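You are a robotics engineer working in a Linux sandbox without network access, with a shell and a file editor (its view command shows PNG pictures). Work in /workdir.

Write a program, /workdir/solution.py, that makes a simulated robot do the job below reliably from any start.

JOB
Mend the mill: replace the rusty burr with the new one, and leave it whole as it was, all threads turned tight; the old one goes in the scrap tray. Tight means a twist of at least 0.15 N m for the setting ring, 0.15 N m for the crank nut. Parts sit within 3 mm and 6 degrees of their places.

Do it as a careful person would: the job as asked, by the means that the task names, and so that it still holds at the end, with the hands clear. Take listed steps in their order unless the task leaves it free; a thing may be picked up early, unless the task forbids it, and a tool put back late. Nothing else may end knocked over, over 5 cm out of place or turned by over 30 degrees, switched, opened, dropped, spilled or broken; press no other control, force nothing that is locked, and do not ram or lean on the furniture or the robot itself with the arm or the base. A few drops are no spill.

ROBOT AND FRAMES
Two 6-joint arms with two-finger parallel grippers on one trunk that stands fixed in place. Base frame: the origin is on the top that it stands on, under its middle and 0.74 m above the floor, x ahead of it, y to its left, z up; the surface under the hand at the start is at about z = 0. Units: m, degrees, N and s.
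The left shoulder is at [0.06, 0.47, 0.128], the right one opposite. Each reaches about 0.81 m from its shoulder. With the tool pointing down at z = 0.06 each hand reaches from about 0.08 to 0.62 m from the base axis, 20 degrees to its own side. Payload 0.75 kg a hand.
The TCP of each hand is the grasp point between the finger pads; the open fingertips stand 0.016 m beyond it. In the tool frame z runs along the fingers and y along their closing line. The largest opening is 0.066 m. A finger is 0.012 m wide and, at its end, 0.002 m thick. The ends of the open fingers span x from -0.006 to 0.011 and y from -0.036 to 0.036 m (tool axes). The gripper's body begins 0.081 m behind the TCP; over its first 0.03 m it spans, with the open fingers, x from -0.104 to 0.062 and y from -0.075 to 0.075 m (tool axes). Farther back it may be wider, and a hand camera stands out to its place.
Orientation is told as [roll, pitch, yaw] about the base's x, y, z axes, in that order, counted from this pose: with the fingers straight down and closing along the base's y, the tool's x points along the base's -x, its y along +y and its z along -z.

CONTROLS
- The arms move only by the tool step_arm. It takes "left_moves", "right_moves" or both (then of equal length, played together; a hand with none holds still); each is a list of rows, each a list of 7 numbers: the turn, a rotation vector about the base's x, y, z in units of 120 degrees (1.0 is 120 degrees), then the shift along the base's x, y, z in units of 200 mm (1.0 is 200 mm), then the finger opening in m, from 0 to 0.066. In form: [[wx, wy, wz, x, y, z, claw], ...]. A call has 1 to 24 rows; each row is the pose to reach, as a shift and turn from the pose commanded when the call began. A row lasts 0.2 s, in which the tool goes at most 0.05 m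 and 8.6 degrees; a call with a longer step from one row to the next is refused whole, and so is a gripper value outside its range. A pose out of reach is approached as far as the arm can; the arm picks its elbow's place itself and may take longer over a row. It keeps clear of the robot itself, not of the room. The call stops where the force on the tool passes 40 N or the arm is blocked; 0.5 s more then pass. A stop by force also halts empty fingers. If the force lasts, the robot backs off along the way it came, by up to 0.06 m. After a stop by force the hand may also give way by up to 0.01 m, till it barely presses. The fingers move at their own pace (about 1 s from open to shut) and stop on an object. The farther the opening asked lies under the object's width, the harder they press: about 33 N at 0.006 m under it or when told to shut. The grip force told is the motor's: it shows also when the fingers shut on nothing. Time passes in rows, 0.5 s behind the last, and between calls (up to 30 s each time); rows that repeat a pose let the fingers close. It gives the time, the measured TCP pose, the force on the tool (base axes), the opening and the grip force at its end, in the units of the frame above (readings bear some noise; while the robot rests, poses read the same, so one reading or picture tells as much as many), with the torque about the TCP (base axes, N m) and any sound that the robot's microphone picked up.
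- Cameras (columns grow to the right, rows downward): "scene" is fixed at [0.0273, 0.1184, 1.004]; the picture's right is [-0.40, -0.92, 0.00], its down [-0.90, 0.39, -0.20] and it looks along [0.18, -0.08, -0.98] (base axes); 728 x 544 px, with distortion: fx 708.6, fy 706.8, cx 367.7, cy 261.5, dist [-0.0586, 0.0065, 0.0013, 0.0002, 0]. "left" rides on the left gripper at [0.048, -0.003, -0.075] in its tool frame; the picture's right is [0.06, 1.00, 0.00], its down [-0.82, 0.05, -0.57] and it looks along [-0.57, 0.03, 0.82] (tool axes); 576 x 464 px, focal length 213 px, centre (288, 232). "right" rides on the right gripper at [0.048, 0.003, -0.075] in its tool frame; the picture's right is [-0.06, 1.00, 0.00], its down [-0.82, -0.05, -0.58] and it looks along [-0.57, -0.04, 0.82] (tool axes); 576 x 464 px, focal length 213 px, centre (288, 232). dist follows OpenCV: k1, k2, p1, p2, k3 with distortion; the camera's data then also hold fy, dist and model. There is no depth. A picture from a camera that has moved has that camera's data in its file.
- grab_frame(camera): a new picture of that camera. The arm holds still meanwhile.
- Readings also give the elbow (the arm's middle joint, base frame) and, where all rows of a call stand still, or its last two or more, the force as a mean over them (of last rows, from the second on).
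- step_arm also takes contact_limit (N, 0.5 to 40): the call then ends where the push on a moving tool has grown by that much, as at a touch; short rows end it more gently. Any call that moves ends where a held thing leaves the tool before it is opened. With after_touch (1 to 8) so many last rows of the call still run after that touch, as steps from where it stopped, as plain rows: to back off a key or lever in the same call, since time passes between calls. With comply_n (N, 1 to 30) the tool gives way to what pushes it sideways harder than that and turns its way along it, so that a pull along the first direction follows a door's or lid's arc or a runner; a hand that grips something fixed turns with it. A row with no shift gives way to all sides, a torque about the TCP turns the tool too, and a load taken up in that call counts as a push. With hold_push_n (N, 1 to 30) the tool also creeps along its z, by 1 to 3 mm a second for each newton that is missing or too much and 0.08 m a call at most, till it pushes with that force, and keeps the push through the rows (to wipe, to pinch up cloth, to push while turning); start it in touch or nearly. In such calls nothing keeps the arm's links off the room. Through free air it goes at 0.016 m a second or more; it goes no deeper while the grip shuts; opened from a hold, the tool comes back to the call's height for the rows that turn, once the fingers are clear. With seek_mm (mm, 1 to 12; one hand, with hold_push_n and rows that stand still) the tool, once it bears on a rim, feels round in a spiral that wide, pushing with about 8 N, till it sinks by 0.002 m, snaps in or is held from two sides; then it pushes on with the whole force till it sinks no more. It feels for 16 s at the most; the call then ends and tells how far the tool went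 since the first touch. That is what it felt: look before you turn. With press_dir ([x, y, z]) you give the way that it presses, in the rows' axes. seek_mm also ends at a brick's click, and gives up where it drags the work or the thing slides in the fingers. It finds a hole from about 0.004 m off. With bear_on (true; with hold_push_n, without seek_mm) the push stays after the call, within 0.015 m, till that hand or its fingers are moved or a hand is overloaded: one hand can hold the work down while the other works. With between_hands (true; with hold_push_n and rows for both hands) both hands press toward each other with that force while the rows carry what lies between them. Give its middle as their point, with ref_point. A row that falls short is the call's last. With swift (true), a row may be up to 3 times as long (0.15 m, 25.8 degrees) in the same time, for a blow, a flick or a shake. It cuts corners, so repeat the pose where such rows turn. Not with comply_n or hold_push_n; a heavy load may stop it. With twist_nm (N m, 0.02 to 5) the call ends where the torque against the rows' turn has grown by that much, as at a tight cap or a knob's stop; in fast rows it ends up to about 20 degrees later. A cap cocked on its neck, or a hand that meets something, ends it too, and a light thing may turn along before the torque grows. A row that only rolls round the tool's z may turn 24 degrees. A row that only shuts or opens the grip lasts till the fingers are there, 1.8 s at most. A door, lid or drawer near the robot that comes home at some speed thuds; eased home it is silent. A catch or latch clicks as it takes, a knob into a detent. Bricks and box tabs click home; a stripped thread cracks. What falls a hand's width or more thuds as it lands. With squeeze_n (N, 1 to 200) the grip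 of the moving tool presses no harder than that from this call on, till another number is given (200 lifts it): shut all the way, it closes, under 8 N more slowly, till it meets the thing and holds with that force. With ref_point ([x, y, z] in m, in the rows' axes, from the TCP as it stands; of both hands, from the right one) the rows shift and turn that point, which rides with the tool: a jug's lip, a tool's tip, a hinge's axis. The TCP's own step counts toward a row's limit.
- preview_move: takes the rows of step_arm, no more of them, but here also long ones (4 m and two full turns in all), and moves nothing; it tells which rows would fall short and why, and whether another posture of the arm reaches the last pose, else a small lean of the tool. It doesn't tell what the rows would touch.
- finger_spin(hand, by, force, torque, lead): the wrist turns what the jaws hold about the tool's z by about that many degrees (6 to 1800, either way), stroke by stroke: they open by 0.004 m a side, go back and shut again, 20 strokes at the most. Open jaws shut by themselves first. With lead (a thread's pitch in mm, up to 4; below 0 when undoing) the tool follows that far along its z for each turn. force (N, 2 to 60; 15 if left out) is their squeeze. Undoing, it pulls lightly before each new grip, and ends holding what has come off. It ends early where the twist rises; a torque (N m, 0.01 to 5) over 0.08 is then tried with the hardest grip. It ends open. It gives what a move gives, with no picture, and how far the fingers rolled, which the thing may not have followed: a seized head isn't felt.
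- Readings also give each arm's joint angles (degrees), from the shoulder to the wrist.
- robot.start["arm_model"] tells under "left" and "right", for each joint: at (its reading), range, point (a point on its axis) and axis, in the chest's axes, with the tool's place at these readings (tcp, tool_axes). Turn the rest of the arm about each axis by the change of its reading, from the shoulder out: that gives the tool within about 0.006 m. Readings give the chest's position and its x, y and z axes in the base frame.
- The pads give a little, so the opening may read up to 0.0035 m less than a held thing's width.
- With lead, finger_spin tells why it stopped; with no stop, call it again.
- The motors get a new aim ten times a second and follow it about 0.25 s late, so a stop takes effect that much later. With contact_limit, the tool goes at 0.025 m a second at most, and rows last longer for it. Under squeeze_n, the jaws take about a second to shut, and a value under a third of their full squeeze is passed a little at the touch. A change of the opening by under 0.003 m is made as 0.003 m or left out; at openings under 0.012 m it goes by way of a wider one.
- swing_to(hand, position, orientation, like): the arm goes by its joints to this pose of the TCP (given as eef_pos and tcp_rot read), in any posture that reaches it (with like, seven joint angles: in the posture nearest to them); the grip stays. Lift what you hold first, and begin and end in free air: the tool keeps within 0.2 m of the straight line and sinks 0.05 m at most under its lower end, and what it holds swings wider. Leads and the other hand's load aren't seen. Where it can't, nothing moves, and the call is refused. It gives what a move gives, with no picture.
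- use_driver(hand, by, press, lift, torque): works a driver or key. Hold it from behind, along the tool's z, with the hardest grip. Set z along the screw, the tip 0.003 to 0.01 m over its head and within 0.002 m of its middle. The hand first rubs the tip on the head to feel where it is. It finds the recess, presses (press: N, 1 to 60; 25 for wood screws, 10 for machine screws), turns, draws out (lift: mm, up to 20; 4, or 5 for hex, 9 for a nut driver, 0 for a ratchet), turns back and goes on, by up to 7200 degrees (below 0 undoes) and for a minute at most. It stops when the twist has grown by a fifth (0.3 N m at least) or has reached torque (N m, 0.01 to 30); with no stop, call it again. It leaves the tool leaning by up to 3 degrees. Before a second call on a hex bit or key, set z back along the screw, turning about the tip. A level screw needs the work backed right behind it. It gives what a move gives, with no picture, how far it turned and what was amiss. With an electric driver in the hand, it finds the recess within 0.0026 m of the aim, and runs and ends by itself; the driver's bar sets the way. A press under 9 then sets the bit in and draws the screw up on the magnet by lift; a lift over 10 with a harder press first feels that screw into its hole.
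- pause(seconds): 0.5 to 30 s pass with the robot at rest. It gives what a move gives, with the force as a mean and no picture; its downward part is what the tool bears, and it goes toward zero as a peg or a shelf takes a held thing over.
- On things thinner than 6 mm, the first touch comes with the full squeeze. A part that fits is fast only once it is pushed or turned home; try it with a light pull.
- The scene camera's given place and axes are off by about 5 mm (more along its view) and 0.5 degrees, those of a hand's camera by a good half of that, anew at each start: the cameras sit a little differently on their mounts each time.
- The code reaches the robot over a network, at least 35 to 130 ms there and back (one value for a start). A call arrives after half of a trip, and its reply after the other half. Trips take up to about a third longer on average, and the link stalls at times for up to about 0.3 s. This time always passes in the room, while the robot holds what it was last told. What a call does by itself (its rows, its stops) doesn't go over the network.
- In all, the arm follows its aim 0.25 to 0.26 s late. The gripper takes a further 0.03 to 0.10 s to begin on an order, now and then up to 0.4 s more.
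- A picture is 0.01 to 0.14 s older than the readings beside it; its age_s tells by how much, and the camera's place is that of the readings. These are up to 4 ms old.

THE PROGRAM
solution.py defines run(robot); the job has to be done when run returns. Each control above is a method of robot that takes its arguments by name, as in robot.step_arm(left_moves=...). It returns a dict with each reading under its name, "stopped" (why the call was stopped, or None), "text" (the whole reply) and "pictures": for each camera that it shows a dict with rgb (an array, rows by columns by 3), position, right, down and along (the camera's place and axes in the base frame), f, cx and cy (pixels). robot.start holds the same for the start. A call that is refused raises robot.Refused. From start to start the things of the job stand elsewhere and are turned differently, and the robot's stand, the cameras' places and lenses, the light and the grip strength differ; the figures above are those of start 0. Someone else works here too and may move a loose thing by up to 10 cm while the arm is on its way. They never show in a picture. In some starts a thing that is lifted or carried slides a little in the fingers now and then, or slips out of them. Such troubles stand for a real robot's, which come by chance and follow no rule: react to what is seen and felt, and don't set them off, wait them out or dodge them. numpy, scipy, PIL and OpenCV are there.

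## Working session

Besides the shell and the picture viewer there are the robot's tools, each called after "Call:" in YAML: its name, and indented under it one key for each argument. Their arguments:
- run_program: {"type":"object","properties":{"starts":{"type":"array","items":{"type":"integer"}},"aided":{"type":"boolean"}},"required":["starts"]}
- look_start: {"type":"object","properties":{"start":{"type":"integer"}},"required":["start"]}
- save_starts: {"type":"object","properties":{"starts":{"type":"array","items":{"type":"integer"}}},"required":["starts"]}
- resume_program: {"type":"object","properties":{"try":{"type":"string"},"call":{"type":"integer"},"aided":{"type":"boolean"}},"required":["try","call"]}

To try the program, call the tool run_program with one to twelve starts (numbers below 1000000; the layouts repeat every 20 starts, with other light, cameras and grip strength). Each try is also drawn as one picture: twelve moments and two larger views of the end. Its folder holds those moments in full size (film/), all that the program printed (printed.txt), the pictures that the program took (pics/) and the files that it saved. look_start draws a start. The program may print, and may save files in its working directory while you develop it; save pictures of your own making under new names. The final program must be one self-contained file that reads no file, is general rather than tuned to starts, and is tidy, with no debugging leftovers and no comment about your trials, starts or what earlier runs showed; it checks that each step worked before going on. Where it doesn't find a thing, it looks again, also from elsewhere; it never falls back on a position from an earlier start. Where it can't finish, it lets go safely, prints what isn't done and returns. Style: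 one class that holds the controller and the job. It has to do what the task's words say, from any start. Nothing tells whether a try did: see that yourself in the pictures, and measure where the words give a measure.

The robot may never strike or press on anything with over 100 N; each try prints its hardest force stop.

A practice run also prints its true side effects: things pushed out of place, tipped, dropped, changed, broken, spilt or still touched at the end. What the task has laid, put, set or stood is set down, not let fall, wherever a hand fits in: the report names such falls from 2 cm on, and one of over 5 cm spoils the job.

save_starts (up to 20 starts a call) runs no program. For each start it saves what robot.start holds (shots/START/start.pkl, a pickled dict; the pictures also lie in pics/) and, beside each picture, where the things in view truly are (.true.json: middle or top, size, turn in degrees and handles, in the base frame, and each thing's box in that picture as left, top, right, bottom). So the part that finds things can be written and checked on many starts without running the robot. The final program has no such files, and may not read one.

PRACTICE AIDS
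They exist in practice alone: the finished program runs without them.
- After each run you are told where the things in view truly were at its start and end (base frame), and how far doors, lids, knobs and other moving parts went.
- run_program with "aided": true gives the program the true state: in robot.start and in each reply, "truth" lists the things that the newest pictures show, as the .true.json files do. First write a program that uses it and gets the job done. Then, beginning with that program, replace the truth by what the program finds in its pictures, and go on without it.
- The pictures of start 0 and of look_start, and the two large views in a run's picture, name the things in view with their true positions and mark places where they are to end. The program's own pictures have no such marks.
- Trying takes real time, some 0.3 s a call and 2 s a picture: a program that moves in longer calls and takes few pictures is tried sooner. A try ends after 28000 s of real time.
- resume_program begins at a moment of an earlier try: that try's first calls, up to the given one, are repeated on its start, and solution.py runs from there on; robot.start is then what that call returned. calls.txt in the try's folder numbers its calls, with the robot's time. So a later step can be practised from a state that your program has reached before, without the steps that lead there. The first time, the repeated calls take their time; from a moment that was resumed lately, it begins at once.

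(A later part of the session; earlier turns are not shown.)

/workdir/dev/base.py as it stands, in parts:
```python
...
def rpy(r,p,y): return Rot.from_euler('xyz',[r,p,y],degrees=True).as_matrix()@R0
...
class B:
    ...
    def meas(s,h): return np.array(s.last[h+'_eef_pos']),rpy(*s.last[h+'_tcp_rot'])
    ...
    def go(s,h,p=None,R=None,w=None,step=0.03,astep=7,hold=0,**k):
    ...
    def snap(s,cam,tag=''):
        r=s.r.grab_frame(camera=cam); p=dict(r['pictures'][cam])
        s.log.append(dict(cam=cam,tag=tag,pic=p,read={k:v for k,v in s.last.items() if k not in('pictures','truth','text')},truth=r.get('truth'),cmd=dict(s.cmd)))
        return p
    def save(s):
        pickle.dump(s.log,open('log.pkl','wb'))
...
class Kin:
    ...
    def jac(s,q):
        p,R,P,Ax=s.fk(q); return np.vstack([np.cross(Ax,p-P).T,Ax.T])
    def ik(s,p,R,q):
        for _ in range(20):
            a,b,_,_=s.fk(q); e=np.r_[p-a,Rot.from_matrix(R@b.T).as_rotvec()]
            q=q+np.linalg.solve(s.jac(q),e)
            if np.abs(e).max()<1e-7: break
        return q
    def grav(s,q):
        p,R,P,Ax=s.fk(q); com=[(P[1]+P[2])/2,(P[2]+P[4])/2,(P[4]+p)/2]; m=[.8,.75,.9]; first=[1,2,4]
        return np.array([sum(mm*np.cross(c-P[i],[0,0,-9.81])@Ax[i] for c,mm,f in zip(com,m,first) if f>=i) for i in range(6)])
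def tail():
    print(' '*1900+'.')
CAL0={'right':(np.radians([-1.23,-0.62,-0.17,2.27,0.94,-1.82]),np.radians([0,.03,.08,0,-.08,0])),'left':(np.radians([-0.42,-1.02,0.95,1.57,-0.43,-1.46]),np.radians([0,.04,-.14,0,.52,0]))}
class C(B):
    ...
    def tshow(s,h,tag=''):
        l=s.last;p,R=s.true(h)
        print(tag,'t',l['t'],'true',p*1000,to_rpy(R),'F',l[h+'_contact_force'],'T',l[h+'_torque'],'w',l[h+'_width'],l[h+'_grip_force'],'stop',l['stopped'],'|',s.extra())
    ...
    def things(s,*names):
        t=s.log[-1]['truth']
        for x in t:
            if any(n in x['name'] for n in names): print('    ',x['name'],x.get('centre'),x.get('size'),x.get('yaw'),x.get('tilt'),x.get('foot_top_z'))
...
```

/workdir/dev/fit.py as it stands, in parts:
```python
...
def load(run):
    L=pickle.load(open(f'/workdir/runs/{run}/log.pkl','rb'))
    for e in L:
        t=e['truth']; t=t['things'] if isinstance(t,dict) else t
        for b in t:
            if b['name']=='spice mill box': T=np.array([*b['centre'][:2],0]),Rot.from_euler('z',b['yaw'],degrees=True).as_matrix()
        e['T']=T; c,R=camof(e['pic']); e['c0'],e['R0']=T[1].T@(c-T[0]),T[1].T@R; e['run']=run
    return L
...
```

```bash
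cd /workdir; ls -l --time-style=full-iso runs/007*/printed.txt | awk '{print $7,$9}'; cat > dev/a6.py <<'EOF'
from base import *
from scipy.optimize import least_squares
for s in (0,3,7,12):
    am,D=pickle.load(open(f'/workdir/runs/007_start{s}/log.pkl','rb')); h='right'
    K=Kin({'arm_model':am,'chest position':[0,0,.128]},h)
    print('start',s,[d[0] for d in D if any('reach' in k for k in d[2])])
    rec=[]
    for tag,cmd,r in D[2:]:
        qr=np.radians(r[h+'_joint angles'])[J]; q=K.ik(np.array(r[h+'_eef_pos']),rpy(*r[h+'_tcp_rot']),qr)
        Jm=K.jac(q); tau=Jm.T@np.r_[r[h+'_contact_force'],r[h+'_torque']]
        qc=K.ik(*cmd[h],q); rec.append((tag,q,qc,tau,Jm,K.grav(q),qr))
    E=np.degrees([r[1]-r[2] for r in rec]); T=np.array([r[3] for r in rec]); Gv=np.array([r[5] for r in rec])
    Ji=np.array([np.linalg.inv(r[4])[:,:3] for r in rec])
    def f(x):
        e=E-np.degrees(Ji@x[:3]); return ((e-T*x[3:9]-Gv*np.r_[0,x[9],x[10],x[11],x[11],0]-np.r_[0,x[12],x[13],0,x[14],0])/[.1,.2,.2,.2,.2,.2]).ravel()
    o=least_squares(f,np.zeros(15),loss='soft_l1'); x=o.x
    print(' cmd offset mm',x[:3]*1000,'deg/Nm',x[3:9],'sag',x[9:12],'const',x[12:],'res',(f(x).reshape(-1,6)*[.1,.2,.2,.2,.2,.2]).std(0))
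    e=E-np.degrees(Ji@x[:3])
    tags=np.array([r[0] for r in rec])
    for t in sorted(set(tags)):
        if s in(0,3):
            dp=np.array([r[4][:3]@np.radians(ee) for r,ee in zip(rec,e)])[tags==t]*1000
            print('  ',t.ljust(14),'mean',e[tags==t].mean(0),'sd',e[tags==t].std(0),'xyz',dp.mean(0),dp.std(0))
    if s==0:
        for i in range(0,34): print(tags[i].ljust(13),e[i],T[i],np.degrees(rec[i][1]-rec[i][6]))
EOF
cd dev; python3 a6.py
```

```text
04:53:06.578409182 runs/007_start0/printed.txt
04:53:10.235709999 runs/007_start12/printed.txt
04:53:06.472518829 runs/007_start3/printed.txt
04:53:07.787860240 runs/007_start7/printed.txt
start 0 []
 cmd offset mm [ 0.02 -2.27  6.74] deg/Nm [ 0.02 -0.3   0.21 -0.52 -0.06  3.71] sag [ 0.2  -0.68 -8.91] const [-0.5   2.9   0.34] res [ 0.13  0.57  0.5   0.26  0.38  0.26]
   dither 1.5 1   mean [ 0.03  0.77  0.37  0.32  0.1  -0.18] sd [ 0.07  0.24  0.14  0.08  0.15  0.2 ] xyz [-1.86  0.46 -8.37] [ 0.59  0.55  3.03]
   dither 1.5 2   mean [ 0.02  0.9   0.39  0.34  0.06 -0.24] sd [ 0.06  0.49  0.28  0.08  0.17  0.18] xyz [-1.91  0.47 -9.82] [ 1.33  0.82  3.54]
   dither 2.5 1   mean [-0.01  0.94  0.48  0.31  0.01 -0.19] sd [ 0.07  0.39  0.24  0.05  0.18  0.07] xyz [ -1.78   0.11 -10.44] [ 0.86  0.71  3.97]
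   dither 2.5 2   mean [ 0.08  0.98  0.26  0.33  0.1  -0.15] sd [ 0.09  0.36  0.26  0.09  0.18  0.22] xyz [-1.83  1.01 -9.71] [ 1.16  0.7   3.26]
   go             mean [ 0.02  0.59  0.62  0.34  0.03 -0.18] sd [ 0.13  0.77  0.77  0.12  0.44  0.24] xyz [-2.66  0.05 -8.22] [ 2.01  1.48  4.3 ]
   pause          mean [ 0.05  0.94  0.37  0.37  0.01 -0.21] sd [ 0.06  0.34  0.26  0.05  0.14  0.24] xyz [-1.97  0.87 -9.9 ] [ 1.14  0.55  2.97]
   roll           mean [ 0.15  0.89 -0.05 -0.11  0.59  0.04] sd [ 0.1   0.25  0.48  0.28  0.38  0.38] xyz [-1.95 -0.04 -7.32] [ 1.22  0.74  2.7 ]
   small          mean [ 0.04  0.8   0.4   0.3   0.11 -0.17] sd [ 0.16  0.8   0.58  0.25  0.36  0.27] xyz [-2.37  0.38 -8.95] [ 1.73  1.21  5.27]
go            [ 0.16 -0.04  0.68  0.1   0.86  0.09] [-0.35  0.27  1.55 -0.2   1.33 -0.  ] [-0.03  0.03 -0.07  0.01  0.09  0.02]
small         [ 0.3   0.41  0.54  0.06  0.28  0.45] [-0.02  0.1   0.31 -0.04  0.31 -0.  ] [-0.03 -0.03  0.06 -0.07 -0.08  0.01]
small         [ 0.02  0.01  0.94  0.28  0.17 -0.08] [-0.08  0.58  1.78  0.07  1.37 -0.02] [-0.01 -0.01  0.04  0.09 -0.07 -0.02]
small         [ 0.06  1.7  -0.12 -0.12  0.17 -0.22] [ 0.03  0.1  -1.7  -0.09 -1.43 -0.04] [ 0.01 -0.04  0.1  -0.03 -0.1  -0.06]
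small         [ 0.25  0.31  0.4   0.02  0.16 -0.01] [ 0.35  0.33  1.73  0.01  1.3   0.02] [-0.   -0.   -0.02 -0.04  0.   -0.01]
small         [-0.17  0.61 -0.27  0.53  0.62 -0.33] [ 0.05  0.64  1.89  0.06  1.28 -0.03] [ 0.02  0.06 -0.21 -0.06  0.09 -0.02]
small         [ 0.12  1.67 -0.06  0.04 -0.03  0.06] [ 0.4  -0.15 -1.86  0.1  -1.64 -0.01] [-0.03 -0.03 -0.01  0.02 -0.1  -0.  ]
small         [ 0.28  1.55  0.13 -0.01  0.19 -0.06] [-0.61 -0.45 -2.04 -0.29 -1.48 -0.01] [-0.   -0.06  0.04  0.06 -0.02 -0.04]
small         [-0.13  0.23  0.45  0.36  0.1  -0.07] [-0.54  0.72  1.82 -0.21  1.2  -0.01] [ 0.04 -0.08  0.05  0.06 -0.01 -0.  ]
small         [-0.12  0.97 -0.52  0.41  0.75 -0.49] [ 0.28 -0.62 -0.6   0.16 -0.16  0.  ] [ 0.02  0.04 -0.02 -0.05  0.01 -0.04]
small         [ 0.05  1.56  0.37  0.17 -0.04 -0.35] [ 0.18  0.02 -1.93  0.06 -1.6   0.01] [ 0.   -0.02  0.04 -0.03 -0.09 -0.1 ]
go            [ 0.21  0.24  0.46  0.39  0.    0.13] [ 0.26  0.27  1.55  0.17  1.18  0.  ] [ 0.03 -0.    0.01  0.01 -0.06 -0.03]
roll          [ 0.15  0.83 -0.33 -0.24  0.91  0.28] [ 0.55 -0.74 -1.07  0.28 -0.48  0.03] [ 0.08 -0.04  0.08 -0.05 -0.07  0.02]
roll          [ 0.17  0.87  0.37 -0.45  0.35 -0.18] [-0.52  0.66  1.16 -0.2   0.59  0.01] [ 0.08 -0.03  0.12 -0.02 -0.05  0.05]
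roll          [ 0.21  0.9  -0.13 -0.23  0.86  0.45] [-0.17  0.65  1.38 -0.01  0.82  0.03] [ 0.04  0.03 -0.01  0.06 -0.03 -0.02]
roll          [ 0.02  0.85  0.39  0.42 -0.04 -0.56] [ 0.11 -0.5  -1.38  0.08 -0.87  0.  ] [ 0.04  0.   -0.02  0.03 -0.02 -0.02]
go            [-0.18  0.37  0.38  0.42  0.15 -0.57] [ 0.06  0.03  0.8  -0.02  0.78 -0.02] [ 0.03  0.04 -0.06  0.03 -0.02 -0.03]
dither 1.5 1  [ 0.    0.53  0.41  0.31  0.16 -0.38] [-0.63  0.68  1.5  -0.29  0.88  0.01] [ 0.01 -0.01  0.07  0.02 -0.11 -0.04]
go            [ 0.21  0.62  0.8   0.3  -0.11 -0.17] [ 0.03  0.95  1.7  -0.04  0.92 -0.01] [ 0.02  0.06 -0.01  0.01  0.01 -0.03]
dither 1.5 1  [-0.08  0.55  0.49  0.4   0.16 -0.07] [-0.47  0.28  1.15 -0.23  0.82  0.01] [-0.07  0.    0.06  0.01 -0.11 -0.03]
go            [ 0.14  2.57 -1.71  0.4   1.24  0.16] [-0.21 -0.4  -2.09 -0.13 -1.63 -0.02] [-0.04 -0.09  0.08  0.   -0.04  0.  ]
dither 1.5 2  [ 0.03  1.81 -0.13  0.3   0.11 -0.05] [ 0.01 -0.37 -1.7  -0.07 -1.21 -0.04] [ 0.05  0.04  0.09  0.01 -0.08 -0.01]
go            [ 0.   -0.13  1.32  0.29 -0.39  0.22] [ 0.26  0.85  1.8   0.05  1.05 -0.  ] [ 0.01  0.03 -0.01  0.    0.04  0.05]
dither 1.5 2  [-0.05  1.04  0.28  0.21  0.29 -0.32] [ 0.1   0.39  0.44  0.04  0.17  0.01] [ 0.07  0.08 -0.13  0.02  0.01  0.01]
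go            [-0.04  1.75 -0.25  0.21  0.4  -0.51] [-0.12 -0.11 -1.78 -0.07 -1.47  0.02] [ 0.08 -0.02  0.05  0.02  0.02  0.03]
dither 2.5 1  [-0.09  1.31  0.57  0.3   0.02 -0.17] [-0.32  0.43  0.02 -0.1  -0.22  0.04] [ 0.03  0.04 -0.11  0.01  0.03  0.07]
go            [ 0.05  0.06  1.16  0.3  -0.02 -0.13] [-0.3   0.74  1.81 -0.13  1.28 -0.01] [-0.03  0.01 -0.07  0.01  0.01  0.01]
dither 2.5 1  [-0.04  0.86  1.01  0.3  -0.27 -0.12] [-0.01  0.24  0.13 -0.12 -0.05  0.01] [-0.03 -0.01  0.02  0.01  0.05 -0.09]
go            [-0.18  2.27 -0.55  0.3   0.38 -0.06] [-0.16 -0.36 -2.21 -0.06 -1.74  0.02] [ 0.04  0.   -0.14  0.01  0.08 -0.02]
dither 2.5 2  [ 0.04  0.72  0.21  0.21  0.37 -0.34] [ 0.18  0.45  1.6  -0.    1.1   0.01] [ 0.05  0.07 -0.02  0.02 -0.   -0.  ]
go            [ 0.05  0.26  0.71  0.21  0.04 -0.33] [ 0.07  0.42  1.6  -0.06  1.1  -0.03] [ 0.06  0.01 -0.03  0.02 -0.03  0.  ]
dither 2.5 2  [ 0.07  0.68  0.64  0.41 -0.02 -0.32] [-0.31  0.37 -0.19 -0.13 -0.28  0.  ] [-0.02  0.02 -0.07  0.02  0.    0.02]
pause         [ 0.07  0.68  0.62  0.41  0.   -0.32] [-0.02  0.   -0.37 -0.02 -0.25  0.01] [-0.02  0.02 -0.09  0.02  0.12  0.02]
go            [ 0.19 -0.18  1.26  0.42 -0.18 -0.41] [ 0.29  1.44  2.34  0.05  1.62 -0.02] [-0.04 -0.    0.07  0.03 -0.01 -0.06]
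start 3 []
 cmd offset mm [ 0.16 -1.91  5.08] deg/Nm [ 0.12 -0.22  0.25  0.33 -0.11  2.41] sag [ 0.19 -0.7  -5.51] const [-0.51  2.67  0.57] res [ 0.13  0.51  0.34  0.2   0.28  0.26]
   dither 1.5 1   mean [ 0.06  0.8   0.12  0.24  0.34 -0.29] sd [ 0.05  0.28  0.11  0.12  0.12  0.07] xyz [-1.84  0.48 -7.49] [ 0.91  0.45  2.49]
   dither 1.5 2   mean [ 0.05  0.85  0.15  0.32  0.33 -0.31] sd [ 0.05  0.31  0.11  0.11  0.05  0.18] xyz [-1.97  0.65 -8.09] [ 0.9   0.43  2.8 ]
   dither 2.5 1   mean [ 0.08  1.08 -0.11  0.23  0.58 -0.35] sd [ 0.04  0.39  0.39  0.08  0.27  0.11] xyz [-1.98  0.67 -8.61] [ 1.09  0.73  2.47]
   dither 2.5 2   mean [ 0.04  0.91  0.03  0.22  0.53 -0.25] sd [ 0.08  0.29  0.18  0.08  0.14  0.2 ] xyz [-2.01  0.15 -7.9 ] [ 0.88  0.69  2.45]
   go             mean [ 0.05  0.66  0.3   0.26  0.37 -0.26] sd [ 0.16  0.6   0.5   0.13  0.31  0.27] xyz [-2.56  0.12 -7.17] [ 1.54  1.19  3.85]
   pause          mean [-0.01  0.88  0.06  0.24  0.51 -0.31] sd [ 0.07  0.26  0.22  0.07  0.18  0.23] xyz [-1.88 -0.09 -7.83] [ 0.79  0.5   2.2 ]
   roll           mean [ 0.15  0.82 -0.25 -0.1   0.77 -0.04] sd [ 0.04  0.19  0.37  0.2   0.24  0.34] xyz [-1.88  0.06 -5.6 ] [ 1.05  0.99  1.4 ]
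   small          mean [ 0.05  0.83  0.14  0.21  0.35 -0.27] sd [ 0.15  0.81  0.56  0.19  0.31  0.27] xyz [-1.99  0.34 -7.92] [ 1.72  1.22  5.23]
start 7 []
 cmd offset mm [ 0.9  -1.05  2.72] deg/Nm [ 0.03 -0.27  0.18  0.34 -0.05  3.71] sag [ 0.18 -0.56 -0.35] const [-0.59  2.16  0.63] res [ 0.14  0.49  0.4   0.18  0.33  0.25]
start 12 []
 cmd offset mm [ 0.14 -1.47  4.93] deg/Nm [ 0.04 -0.28  0.25  0.46 -0.1   0.04] sag [ 0.17 -0.66  0.76] const [-0.48  2.55  0.45] res [ 0.12  0.53  0.34  0.17  0.28  0.26]
```

```bash
cd /workdir; grep -n -E " 9[2-7]\.[0-9] s" runs/006_start0/calls.txt; python3 - <<'EOF'
s=open('/workdir/dev/base.py').read()
s=s.replace("def tail():\n    print(' '*1900+'.')\n","def tail(): pass\n_LOG=[]\ndef logto():\n    import sys; sys.stdout=open('log.txt','w',buffering=1)\n")
open('/workdir/dev/base.py','w').write(s)
EOF
cat > dev/e7.py <<'EOF'
def run(robot):
    logto()
    st=pickle.load(open('/workdir/shots/0/start.pkl','rb'))
    b=C(robot,st); h='right'
    for hh in('left','right'): p,R=b.meas(hh); b.cmd[hh]=(p+[0,0,.005],R)
    b.w[h]=0
    b.tshow(h,'resumed'); b.snap('left'); b.snap(h)
    b.go(h,b.cmd[h][0]+[0,0,.03]); b.tshow(h,'up'); b.snap('left'); b.snap(h); b.things('nut','box','crank')
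    b.save()
EOF
cat dev/base.py dev/e7.py > solution.py
```

```text
56:56 92.8 s step_arm
57:57 96.2 s step_arm
58:58 96.3 s grab_frame
59:59 97.3 s step_arm
```

```bash
cd /workdir; ls; ls dev runs; cat dev/base.py; echo ------; cat dev/e7.py
```

```text
dev
pics
runs
shots
solution.py
start0
v
dev:
a6.py
base.py
e1.py
e2.py
e3.py
e4.py
e5.py
e6.py
e7.py
fit.pkl
fit.py
fit2.pkl
fit2.py
kin.py
mont.py
q.py
z.py

runs:
002_start0
003_start0
003_start4
004_start0
004_start1
005_start0
006_start0
007_start0
007_start12
007_start3
007_start7
import numpy as np, time, pickle
from scipy.spatial.transform import Rotation as Rot
R0=np.diag([-1.,1.,-1.])
def rpy(r,p,y): return Rot.from_euler('xyz',[r,p,y],degrees=True).as_matrix()@R0
def to_rpy(R): return Rot.from_matrix(R@R0).as_euler('xyz',degrees=True)
class B:
    def __init__(s,robot):
        s.r=robot; s.last=robot.start; s.log=[]
        s.cmd={h:s.meas(h) for h in('left','right')}
        s.w={h:robot.start[h+'_width'] for h in('left','right')}
    def meas(s,h): return np.array(s.last[h+'_eef_pos']),rpy(*s.last[h+'_tcp_rot'])
    def show(s,h,tag=''):
        l=s.last
        print(tag,'t',l['t'],'pos',l[h+'_eef_pos'],'rot',l[h+'_tcp_rot'],'cmd',np.round(s.cmd[h][0],4),np.round(to_rpy(s.cmd[h][1]),1),'F',l[h+'_contact_force'],'T',l[h+'_torque'],'w',l[h+'_width'],l[h+'_grip_force'],'stop',l['stopped'])
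    def call(s,name,**k):
        r=getattr(s.r,name)(**k)
        if 't' in r and 'left_eef_pos' in r: s.last=r
        return r
    def go(s,h,p=None,R=None,w=None,step=0.03,astep=7,hold=0,**k):
        p0,Ra=s.cmd[h]
        p=p0 if p is None else np.array(p,float); R=Ra if R is None else R
        if w is not None: s.w[h]=w
        rv=Rot.from_matrix(R@Ra.T).as_rotvec(degrees=True); d=p-p0
        n=max(1,int(np.ceil(max(np.linalg.norm(d)/step,np.linalg.norm(rv)/astep))))
        done=0
        while done<n:
            m=min(24-hold,n-done)
            rows=[[*(rv*(i+1)/n/120),*(d*(i+1)/n/0.2),s.w[h]] for i in range(m)]
            done+=m
            if done==n: rows+= [rows[-1]]*hold
            r=s.call('step_arm',**{h+'_moves':[[float(x) for x in q] for q in rows]},**k)
            s.cmd[h]=(p0+d*done/n,Rot.from_rotvec(rv*done/n,degrees=True).as_matrix()@Ra)
            if r['stopped']: break
        return r
    def truth(s,name,r=None):
        r=r or s.last
        t=r['truth']
        t=t['things'] if isinstance(t,dict) else t
        return [x for x in t if x['name']==name and 'centre' in x][0]
    def snap(s,cam,tag=''):
        r=s.r.grab_frame(camera=cam); p=dict(r['pictures'][cam])
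        s.log.append(dict(cam=cam,tag=tag,pic=p,read={k:v for k,v in s.last.items() if k not in('pictures','truth','text')},truth=r.get('truth'),cmd=dict(s.cmd)))
        return p
    def save(s):
        pickle.dump(s.log,open('log.pkl','wb'))
import cv2
np.set_printoptions(precision=2,suppress=True,linewidth=200,sign=" ")
J=[0,1,3,4,5,6]
class Kin:
    def __init__(s,start,h):
        m=start['arm_model'][h]; ch=np.array(start['chest position'])
        s.at=np.radians(m['at'])[J]; s.pt=np.array(m['point'])[J]+ch; s.ax=np.array(m['axis'])[J]; s.ax/=np.linalg.norm(s.ax,axis=1)[:,None]
        s.p=np.array(m['tcp'])+ch; u,_,vt=np.linalg.svd(np.array(m['tool_axes']).T); s.R=u@vt
    def fk(s,q):
        R=np.eye(3);t=np.zeros(3);P=[];Ax=[]
        for i in range(6):
            P.append(R@s.pt[i]+t);Ax.append(R@s.ax[i])
            Q=cv2.Rodrigues(s.ax[i]*(q[i]-s.at[i]))[0]; t=t+R@(s.pt[i]-Q@s.pt[i]); R=R@Q
        return R@s.p+t,R@s.R,np.array(P),np.array(Ax)
    def jac(s,q):
        p,R,P,Ax=s.fk(q); return np.vstack([np.cross(Ax,p-P).T,Ax.T])
    def ik(s,p,R,q):
        for _ in range(20):
            a,b,_,_=s.fk(q); e=np.r_[p-a,Rot.from_matrix(R@b.T).as_rotvec()]
            q=q+np.linalg.solve(s.jac(q),e)
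            if np.abs(e).max()<1e-7: break
        return q
    def grav(s,q):
        p,R,P,Ax=s.fk(q); com=[(P[1]+P[2])/2,(P[2]+P[4])/2,(P[4]+p)/2]; m=[.8,.75,.9]; first=[1,2,4]
        return np.array([sum(mm*np.cross(c-P[i],[0,0,-9.81])@Ax[i] for c,mm,f in zip(com,m,first) if f>=i) for i in range(6)])
def tail(): pass
_LOG=[]
def logto():
    import sys; sys.stdout=open('log.txt','w',buffering=1)
CAL0={'right':(np.radians([-1.23,-0.62,-0.17,2.27,0.94,-1.82]),np.radians([0,.03,.08,0,-.08,0])),'left':(np.radians([-0.42,-1.02,0.95,1.57,-0.43,-1.46]),np.radians([0,.04,-.14,0,.52,0]))}
class C(B):
    def __init__(s,robot,start=None):
        B.__init__(s,robot); s.K={h:Kin(start or robot.start,h) for h in('left','right')}; s.cal=CAL0
        for h in s.K: s.cmd[h]=(s.cmd[h][0]+[0,0,.002],rpy(0,0,0))
    def q(s,h): return np.radians(s.last[h+'_joint angles'])[J]
    def dq(s,h,q): return s.cal[h][0]+s.cal[h][1]*s.K[h].grav(q)
    def true(s,h):
        K=s.K[h];q=s.q(h);p,R=s.meas(h);p0,Ra=K.fk(q)[:2];p1,Rb=K.fk(q+s.dq(h,q))[:2];D=Rb@Ra.T
        return p1+D@(p-p0),D@R
    def toread(s,h,p,R):
        K=s.K[h];q=s.q(h);pa,Ra=s.true(h); rv=Rot.from_matrix(R@Ra.T).as_rotvec()
        for t in np.linspace(0.1,1,10): q=K.ik(pa+(p-pa)*t,Rot.from_rotvec(rv*t).as_matrix()@Ra,q)
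        return K.fk(q-s.dq(h,q))[:2]
    def tgo(s,h,p=None,R=None,**k):
        pa,Ra=s.true(h); p=pa if p is None else np.array(p,float); R=Ra if R is None else R
        a,b=s.toread(h,p,R); return s.go(h,a+[0,0,.003],b,**k)
    def dither(s,h,amps=(1.3,-1.1,.9,-.7,.5,-.3,0)):
        K=s.K[h];p0,Ra=s.cmd[h];q=K.ik(p0,Ra,s.q(h));rows=[]
        Jm=K.jac(q)
        for a in amps:
            d=Jm@(np.radians([.3,.8,.4,.5,.5,.5])*a); rows.append([*map(float,np.degrees(d[3:])/120),*map(float,d[:3]/.2),s.w[h]])
        return s.call('step_arm',**{h+'_moves':rows})
    def fine(s,h,p,R,n=3,**k):
        s.tgo(h,p,R,**k)
        for i in range(n):
            s.dither(h); a,b=s.true(h); e=np.array(p)-a; er=Rot.from_matrix(R@b.T)
            print('  fine',e*1000,er.as_rotvec(degrees=True))
            if np.abs(e).max()<.0007 or i==n-1: break
            s.go(h,s.cmd[h][0]+e,er.as_matrix()@s.cmd[h][1])
    def tshow(s,h,tag=''):
        l=s.last;p,R=s.true(h)
        print(tag,'t',l['t'],'true',p*1000,to_rpy(R),'F',l[h+'_contact_force'],'T',l[h+'_torque'],'w',l[h+'_width'],l[h+'_grip_force'],'stop',l['stopped'],'|',s.extra())
    def extra(s): return [x for x in s.last['text'].split('\n') if not any(x.startswith(k) for k in('t:','left_','right_','chest','left joints','right joints'))]
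    def things(s,*names):
        t=s.log[-1]['truth']
        for x in t:
            if any(n in x['name'] for n in names): print('    ',x['name'],x.get('centre'),x.get('size'),x.get('yaw'),x.get('tilt'),x.get('foot_top_z'))
    def sync(s,h):
        p,R=s.meas(h); s.cmd[h]=(p,R)
def _roll(s,h,deg,step=22,hold=1,**k):
    # deg>0: counter-clockwise from above
    p,R=s.cmd[h]; ax=-R[:,2]; n=int(np.ceil(abs(deg)/step))
    rows=[[*map(float,ax*deg*(i+1)/n/120),0,0,0,s.w[h]] for i in range(n)]
    r=s.call('step_arm',**{h+'_moves':rows+rows[-1:]*hold},**k)
    s.cmd[h]=(p,Rot.from_rotvec(ax*deg,degrees=True).as_matrix()@R); return r
def _grip(s,h,w,**k):
    s.w[h]=w; return s.call('step_arm',**{h+'_moves':[[0,0,0,0,0,0,w]]},**k)
def _peek(s,*names,cam='left'):
    r=s.r.grab_frame(camera=cam)
    for x in r['truth']:
        if any(n in x['name'] for n in names): print('    ',x['name'],x.get('centre'),x.get('yaw'),x.get('tilt'),x.get('foot_top_z'),end=';')
    print()
    return r['truth']
def _servo(s,h,p,R,tol=.0006,n=12,ztol=.0015):
    for i in range(n):
        a,b=s.true(h); e=np.array(p)-a; er=Rot.from_matrix(R@b.T).as_rotvec()
        if np.abs(e[:2]).max()<tol and abs(e[2])<ztol and np.abs(er).max()<.012: break
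        s.go(h,s.cmd[h][0]+e*.8,Rot.from_rotvec(er*.6).as_matrix()@s.cmd[h][1],hold=1)
    print('  servo',i,e*1000,np.degrees(er))
B.roll=_roll;B.grip=_grip;C.roll=_roll;C.grip=_grip;C.peek=_peek;C.servo=_servo
------
def run(robot):
    logto()
    st=pickle.load(open('/workdir/shots/0/start.pkl','rb'))
    b=C(robot,st); h='right'
    for hh in('left','right'): p,R=b.meas(hh); b.cmd[hh]=(p+[0,0,.005],R)
    b.w[h]=0
    b.tshow(h,'resumed'); b.snap('left'); b.snap(h)
    b.go(h,b.cmd[h][0]+[0,0,.03]); b.tshow(h,'up'); b.snap('left'); b.snap(h); b.things('nut','box','crank')
    b.save()
```

```bash
cd /workdir; cat dev/fit.py; echo -----; cat dev/kin.py; echo ----; cat dev/e6.py
```

```text
import numpy as np, cv2, pickle, sys
from scipy.spatial.transform import Rotation as Rot
from scipy.optimize import least_squares
from scipy.ndimage import map_coordinates
sys.path.insert(0,'/workdir/dev')
from base import *
def camof(p):
    R=np.array([p['right'],p['down'],p['along']]).T; u,_,vt=np.linalg.svd(R)
    return np.array(p['position']),u@vt
def proj(P,c,R,p):
    q=(P-c)@R; x=q[...,0]/q[...,2]; y=q[...,1]/q[...,2]
    if 'dist' in p:
        k1,k2,p1,p2,k3=p['dist']; r2=x*x+y*y; g=1+k1*r2+k2*r2*r2+k3*r2**3
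        x,y=x*g+2*p1*x*y+p2*(r2+2*x*x),y*g+p1*(r2+2*y*y)+2*p2*x*y
    return np.stack([p['f']*x+p['cx']-.5,p.get('fy',p['f'])*y+p['cy']-.5],-1)
A=np.linspace(0,2*np.pi,48,endpoint=False)
def box(a,z0,z1): return np.array([[sx*a,sy*a,z] for sx in(-1,1) for sy in(-1,1) for z in(z0,z1)])
def lathe(prof,x=0): return np.concatenate([np.c_[x+r*np.cos(A),r*np.sin(A),np.full(len(A),z)] for r,z in prof])
G=dict(zb0=0.0008,zb=0.010,ab=0.05,at=0.056,zt0=0.061,zt=0.068,ri=0.044,ro=0.047,zr=0.098,rn=0.012,zn0=0.160,zn1=0.168,rr=0.015,kx=0.082,kr=0.012,kz=0.166,ab0=0.06)
def parts(g):
    return dict(base=box(g['ab0'],g['zb0'],g['zb']),body=box(g['ab'],g['zb'],g['zt0']),top=box(g['at'],g['zt0'],g['zt']),
      bowl=lathe([(g['ro'],g['zr']),(0.036,0.082),(0.025,0.07)]),inner=lathe([(g['ri'],g['zr'])]),
      burr=lathe([(.0095,.09),(.0095,.112),(.008,.127)]),
      ring=lathe([(g['rr'],.127),(g['rr'],.137)]),hub=lathe([(.009,.137),(.009,.16)]),
      nut=lathe([(g['rn'],g['zn0']),(g['rn'],g['zn1']),(0.008,g['zn1']+.0025),(0.001,.172)]),
      arm=np.array([[x,y,z] for x in(0,.09) for y in(-.006,.006) for z in(.144,.149)]),
      knob=lathe([(.006,.149),(g['kr'],g['kz']-.002),(g['kr'],g['kz']+.002),(.006,.177)],g['kx']))
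OCC=dict(base=['body','top','bowl','ring','nut','arm','knob','hub'],body=['top','bowl','base'],top=['bowl','ring','nut','arm','knob','hub','body','base'],bowl=['ring','nut','arm','knob','hub','burr','top','base'],inner=['ring','nut','arm','knob','hub','burr'],ring=['nut','hub','arm'],nut=['ring','knob'])
POL=dict(base=1,body=1,top=1,bowl=1,inner=1,ring=0,nut=0)
def samples(PP,c,R,p,names):
    uv={k:proj(v,c,R,p).astype(np.float32) for k,v in PP.items()}
    hull={k:cv2.convexHull(v,returnPoints=False)[:,0] for k,v in uv.items()}
    out=[]
    for k in names:
        h=hull[k]; a=uv[k][h]; b=np.roll(a,-1,0); L=np.linalg.norm(b-a,axis=1); cum=np.r_[0,np.cumsum(L)]
        for s in np.arange(1,cum[-1],2.5):
            i=np.searchsorted(cum,s)-1; t=(s-cum[i])/L[i]
            if k in('base','top','body') and (min(t,1-t)*L[i]<3): continue
            d=(b[i]-a[i])/L[i]; n=np.array([d[1],-d[0]])
            x=proj(PP[k][h[i]]*(1-t)+PP[k][h[(i+1)%len(h)]]*t,c,R,p)
            if any(cv2.pointPolygonTest(uv[o][hull[o]],(float(x[0]),float(x[1])),True)>(0 if k in('base','top','body') and o in('base','top','body') else -2.5) for o in OCC[k]): continue
            if k=='bowl' and max(h[i],h[(i+1)%len(h)])>=48: continue
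            out.append((k,h[i],h[(i+1)%len(h)],t,x,n))
    return out
def fingers(p):
    g=cv2.GaussianBlur(p['rgb'].astype(np.float32),(0,0),1)
    m=np.zeros(g.shape[:2],np.uint8)
    cv2.fillPoly(m,[np.array([[0,190],[150,190],[222,172],[230,205],[150,464],[0,464]]),np.array([[576,190],[430,185],[355,168],[352,205],[430,464],[576,464]])],1)
    return m
def search(img,S,rng):
    x=np.array([s[4] for s in S]);n=np.array([s[5] for s in S]); ts=np.arange(-rng-1,rng+1.01,.25)
    tn=np.c_[-n[:,1],n[:,0]]
    pr=0
    for o in(-1,0,1):
        P=x[:,None]+ts[None,:,None]*n[:,None]+o*tn[:,None]
        pr=pr+np.stack([map_coordinates(img[...,ch],[P[...,1],P[...,0]],order=1,mode='nearest') for ch in range(3)],-1)/3
    d=pr[:,6:]-pr[:,:-6]; tt=ts[3:-3]
    pol=np.array([POL[s[0]] for s in S]); inner=np.array([s[0]=='inner' for s in S])
    mag=np.where(pol[:,None]==1,d.mean(-1),np.linalg.norm(d,axis=-1)/1.7)
    mag=np.where(inner[:,None],mag*60/(pr[:,:-6].mean(-1)+15),mag)
    mag=mag*np.exp(-.5*(tt/(rng*1.0))**2)**.5
    i=np.clip(mag.argmax(1),2,len(tt)-3); r=np.arange(len(S))
    a,b,c=mag[r,i-2],mag[r,i],mag[r,i+2]
    off=tt[i]+np.clip(.5*(a-c)/np.minimum(a-2*b+c,-1e-6),-1,1)*.5
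    return x+off[:,None]*n,n,b
def pts(PP,S): return np.array([PP[k][i]*(1-t)+PP[k][j]*t for k,i,j,t,_,_ in S])
def move(c,R,x): return c+x[:3],Rot.from_rotvec(x[3:]).as_matrix()@R
NAMES=['base','body','top','bowl','inner','ring','nut']
def measure(g,c,R,p,rng,mask):
    PP=parts(g); S=samples(PP,c,R,p,NAMES)
    H,W=p['rgb'].shape[:2]
    S=[s for s in S if 3<s[4][0]<W-4 and 3<s[4][1]<H-4 and not mask[int(s[4][1]),int(s[4][0])]]
    y,n,m=search(p['rgb'].astype(np.float32),S,rng); ok=m>7
    return [s for s,o in zip(S,ok) if o],y[ok],n[ok]
def coarse(g,c,R,p,mask):
    S=samples(parts(g),c,R,p,['base','top','inner','bowl']); im=np.log(cv2.GaussianBlur(p['rgb'].astype(np.float32).mean(2),(0,0),2)+15)
    gx=cv2.Sobel(im,-1,1,0)/8;gy=cv2.Sobel(im,-1,0,1)/8; nr=np.hypot(gx,gy)+.03; gx,gy=gx/nr*(1-mask),gy/nr*(1-mask)
    gx,gy=np.pad(gx,300),np.pad(gy,300); sc=0;r=45
    for s in S:
        u,v=np.round(s[4]).astype(int)+300
        sc=sc+gx[v-r:v+r+1,u-r:u+r+1]*s[5][0]+gy[v-r:v+r+1,u-r:u+r+1]*s[5][1]
    dv,du=np.array(np.unravel_index(sc.argmax(),sc.shape))-r
    P=pts(parts(g),S); x=np.array([s[4] for s in S])+[du,dv]
    f=lambda z:np.r_[(proj(P,*move(c,R,z),p)-x).ravel()/20,z[:3]/.01,z[3:]/.06]
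    return move(c,R,least_squares(f,np.zeros(6)).x)
def refine(g,c,R,p,mask,rngs=(8,5,3,2,2)):
    for rng in rngs:
        S,y,n=measure(g,c,R,p,rng,mask); P=pts(parts(g),S)
        f=lambda z:np.r_[((proj(P,*move(c,R,z),p)-y)*n).sum(1),z[:3]/.01,z[3:]/.06]
        o=least_squares(f,np.zeros(6),loss='cauchy',f_scale=rng/4,x_scale=[.001]*3+[.005]*3); c,R=move(c,R,o.x)
    return c,R,np.median(np.abs(o.fun[:-6])),len(S)
def draw(g,c,R,p,sz=450):
    PP=parts(g); S=samples(PP,c,R,p,NAMES); x=np.array([s[4] for s in S]); m=(x.min(0)+x.max(0))/2; r=(x.max(0)-x.min(0)).max()*.55; k=sz/2/r
    M=np.array([[k,0,sz/2-k*m[0]],[0,k,sz/2-k*m[1]]]); im=cv2.warpAffine((255*(p['rgb']/255.)**.6).astype(np.uint8),M,(sz,sz),flags=cv2.INTER_CUBIC)
    for q in x: cv2.circle(im,tuple(int(16*v) for v in M@[*q,1]),16,(0,255,0),-1,cv2.LINE_AA,4)
    return im
def load(run):
    L=pickle.load(open(f'/workdir/runs/{run}/log.pkl','rb'))
    for e in L:
        t=e['truth']; t=t['things'] if isinstance(t,dict) else t
        for b in t:
            if b['name']=='spice mill box': T=np.array([*b['centre'][:2],0]),Rot.from_euler('z',b['yaw'],degrees=True).as_matrix()
        e['T']=T; c,R=camof(e['pic']); e['c0'],e['R0']=T[1].T@(c-T[0]),T[1].T@R; e['run']=run
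    return L
def mont(ims,cols,out):
    while len(ims)%cols: ims.append(ims[0]*0)
    cv2.imwrite(out,np.vstack([np.hstack(ims[i:i+cols]) for i in range(0,len(ims),cols)])[...,::-1])
if __name__=='__main__':
    L=load('003_start0')+load('003_start4'); g=dict(G)
    for e in L:
        e['mask']=fingers(e['pic']); e['c'],e['R']=coarse(g,e['c0'],e['R0'],e['pic'],e['mask'])
    free=['ab0','zb','ab','at','zt0','zt','ri','ro','zr','rn','zn0','zn1','rr']
    for it,rng in enumerate([6,5,4,3,2,2,2]):
        for e in L: e['c'],e['R'],e['res'],e['n']=refine(g,e['c'],e['R'],e['pic'],e['mask'],(8,5,rng) if it<3 else (rng,))
        H=np.eye(len(free))/.003**2;gr=np.zeros(len(free)); 
        for e in L:
            if e['res']>(2 if it<3 else .5): continue
            S,y,n=measure(g,e['c'],e['R'],e['pic'],rng,e['mask'])
            def f(z):
                gg=dict(g)
                for k,v in zip(free,z[6:]): gg[k]+=v
                return ((proj(pts(parts(gg),S),*move(e['c'],e['R'],z[:6]),e['pic'])-y)*n).sum(1)
            N=6+len(free); r=f(np.zeros(N)); J=np.stack([(f(np.eye(N)[i]*1e-5)-r)/1e-5 for i in range(N)],1)
            w=1/(1+(r/(rng/3))**2); HH=J.T@(J*w[:,None]); bb=J.T@(w*r); K=HH[6:,:6]@np.linalg.inv(HH[:6,:6])
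            H+=HH[6:,6:]-K@HH[:6,6:]; gr+=bb[6:]-K@bb[:6]
        for k,v in zip(free,-np.linalg.solve(H,gr)): g[k]+=v
        print({k:round(float(g[k])*1000,2) for k in free},np.median([e['res'] for e in L]))
    print(np.round([e['res'] for e in L],2))
    pickle.dump((g,L),open('/workdir/dev/fit.pkl','wb'))
    mont([draw(g,e['c'],e['R'],e['pic']) for e in L[1::9]],4,'/workdir/v/a.png')
-----
from fit import *
np.set_printoptions(precision=2,suppress=True,linewidth=200,sign=' ')
J=[0,1,3,4,5,6]
class Kin:
    def __init__(s,start,h):
        m=start['arm_model'][h]; ch=np.array(start['chest position'])
        s.at=np.radians(m['at'])[J]; s.pt=np.array(m['point'])[J]+ch; s.ax=np.array(m['axis'])[J]; s.ax/=np.linalg.norm(s.ax,axis=1)[:,None]
        s.p=np.array(m['tcp'])+ch; u,_,vt=np.linalg.svd(np.array(m['tool_axes']).T); s.R=u@vt
    def fk(s,q):
        R=np.eye(3);t=np.zeros(3);P=[];Ax=[]
        for i in range(6):
            P.append(R@s.pt[i]+t);Ax.append(R@s.ax[i])
            Q=cv2.Rodrigues(s.ax[i]*(q[i]-s.at[i]))[0]; t=t+R@(s.pt[i]-Q@s.pt[i]); R=R@Q
        return R@s.p+t,R@s.R,np.array(P),np.array(Ax)
    def jac(s,q):
        p,R,P,Ax=s.fk(q); return np.vstack([np.cross(Ax,p-P).T,Ax.T])
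    def ik(s,p,R,q):
        for _ in range(20):
            a,b,_,_=s.fk(q); e=np.r_[p-a,Rot.from_matrix(R@b.T).as_rotvec()]
            q=q+np.linalg.solve(s.jac(q),e)
            if np.abs(e).max()<1e-7: break
        return q
    def grav(s,q):
        p,R,P,Ax=s.fk(q); com=[(P[1]+P[2])/2,(P[2]+P[4])/2,(P[4]+p)/2]; m=[.8,.75,.9]; first=[1,2,4]
        return np.array([sum(mm*np.cross(c-P[i],[0,0,-9.81])@Ax[i] for c,mm,f in zip(com,m,first) if f>=i) for i in range(6)])
if __name__=='__main__':
  for s in (0,4,7,13):
    st=pickle.load(open(f'/workdir/shots/{s}/start.pkl','rb')); print(s,st['chest position'],st['arm_model']['right']['point'][1],st['arm_model']['left']['point'][1],st['right_eef_pos'],st['left_eef_pos'],st['pictures']['right']['f'],st['pictures']['left']['f'])
  g,L=pickle.load(open('/workdir/dev/fit2.pkl','rb'))
  for s in (0,4):
    st=pickle.load(open(f'/workdir/shots/{s}/start.pkl','rb'))
    for h in('right','left'):
        K=Kin(st,h); E=[e for e in L if e['cam']==h and e['run'].endswith(str(s)) and e['res']<.3]
        for e in E:
            r=e['read']; e['q']=np.radians(r[h+'_joint angles'])[J]; e['tau']=K.grav(e['q'])
        print('fk err',np.abs([K.fk(e['q'])[0]-e['read'][h+'_eef_pos'] for e in E]).max(0)*1000)
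        def res(x,pr=True):
            out=[]
            for e in E:
                dq=x[:6]+np.r_[0,x[6],x[7],0,x[8],0]*e['tau']
                p0,Ra=K.fk(e['q'])[:2];p1,Rb=K.fk(e['q']+dq)[:2]; D=Rb@Ra.T
                c0,Rc=camof(e['pic']); c=p1+D@(c0-p0); Rc=D@Rc
                c=c+Rb@x[9:12]; Rc=Rc@Rot.from_rotvec(x[12:15]).as_matrix()
                T=e['T']; Rm=Rot.from_euler('z',x[17]).as_matrix()@T[1]; tm=T[0]+[x[15],x[16],0]
                cm=(e['c']-[0,0,.132])*(1+x[18])+[0,0,.132]
                dR=Rot.from_matrix(Rm@e['R']@Rc.T).as_rotvec(); dc=Rm@cm+tm-c
                dc=dc+np.cross(dR,tm+[0,0,.15]-c)
                out.append(np.r_[dc/.0003,dR/.002])
            out=np.array(out)
            return np.r_[out.ravel(),x[:6]/.03,x[6:9]/.01,x[9:12]/.003,x[12:15]/.005,x[15:17]/.0003,x[17]/.005,x[18]/.03] if pr else out
        o=least_squares(res,np.zeros(19),x_scale=.003); x=o.x
        print(s,h,'dq',np.degrees(x[:6]),'comp',np.degrees(x[6:9]),'mount',x[9:12]*1000,np.degrees(x[12:15]),'mill',x[15:17]*1000,np.degrees(x[17]).round(2),'scale',x[18].round(4))
        r=res(x,False); print('   rms mm',r[:,:3].std(0)*.3,'deg',np.degrees(r[:,3:].std(0)*.002), 'tau',E[1]['tau'])
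        if s==0 and h=='right': print(np.c_[r[:,:3]*.3,np.degrees(r[:,3:]*.002)])
----
def run(robot):
    b=B(robot); K={h:Kin(robot.start,h) for h in('left','right')}
    for hh in('left','right'): b.cmd[hh]=(b.cmd[hh][0],rpy(0,0,0))
    rng=np.random.default_rng(0); D=[]
    def rec(tag): D.append((tag,dict(b.cmd),{k:v for k,v in b.last.items() if k not in('pictures','truth')}))
    rec('start')
    b.go('left',[0.25,0.33,0.28]); rec('go')
    h='right'; b.go(h,[.40,-.22,.25])
    for c in ([.48,-.2,.17],[.53,-.2,.16],[.40,-.35,.09],[.42,-.15,.18]):
        c=np.array(c); az=np.degrees(np.arctan2(c[1]+0.47,c[0]-0.06))
        b.go(h,c,rpy(0,-3,az)); rec('go')
        for i in range(10):
            b.go(h,c+rng.normal(size=3)*[.004,.004,.005],rpy(rng.normal(),-3+rng.normal(),az+rng.normal()*2),hold=i%2*2); rec('small')
        b.go(h,c,rpy(0,-3,az)); rec('go')
        for a in (150,-300,300,-150):
            b.roll(h,a); rec('roll')
        for amp,per in ((1.5,1),(1.5,2),(2.5,1),(2.5,2)):
          for k in range(2):
            b.go(h,c+rng.normal(size=3)*.01); b.go(h,c); rec('go')
            q=K[h].ik(*b.cmd[h],np.radians(b.last[h+'_joint angles'])[J]); Jm=K[h].jac(q); rows=[]
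            n=10//per
            for i in range(n+1):
                d=Jm@(np.radians([.2,.6,-.35,.35,.35,.35])*amp*(1-i/n)*(-1)**i); rows+=[[*map(float,np.degrees(d[3:])/120),*map(float,d[:3]/.2),.066]]*per
            b.call('step_arm',right_moves=rows); rec('dither %s %s'%(amp,per))
        b.call('pause',seconds=3); rec('pause')
        b.go(h,c+[-.03,-.03,.03])
    pickle.dump((robot.start['arm_model'],D),open('log.pkl','wb')); tail()
```

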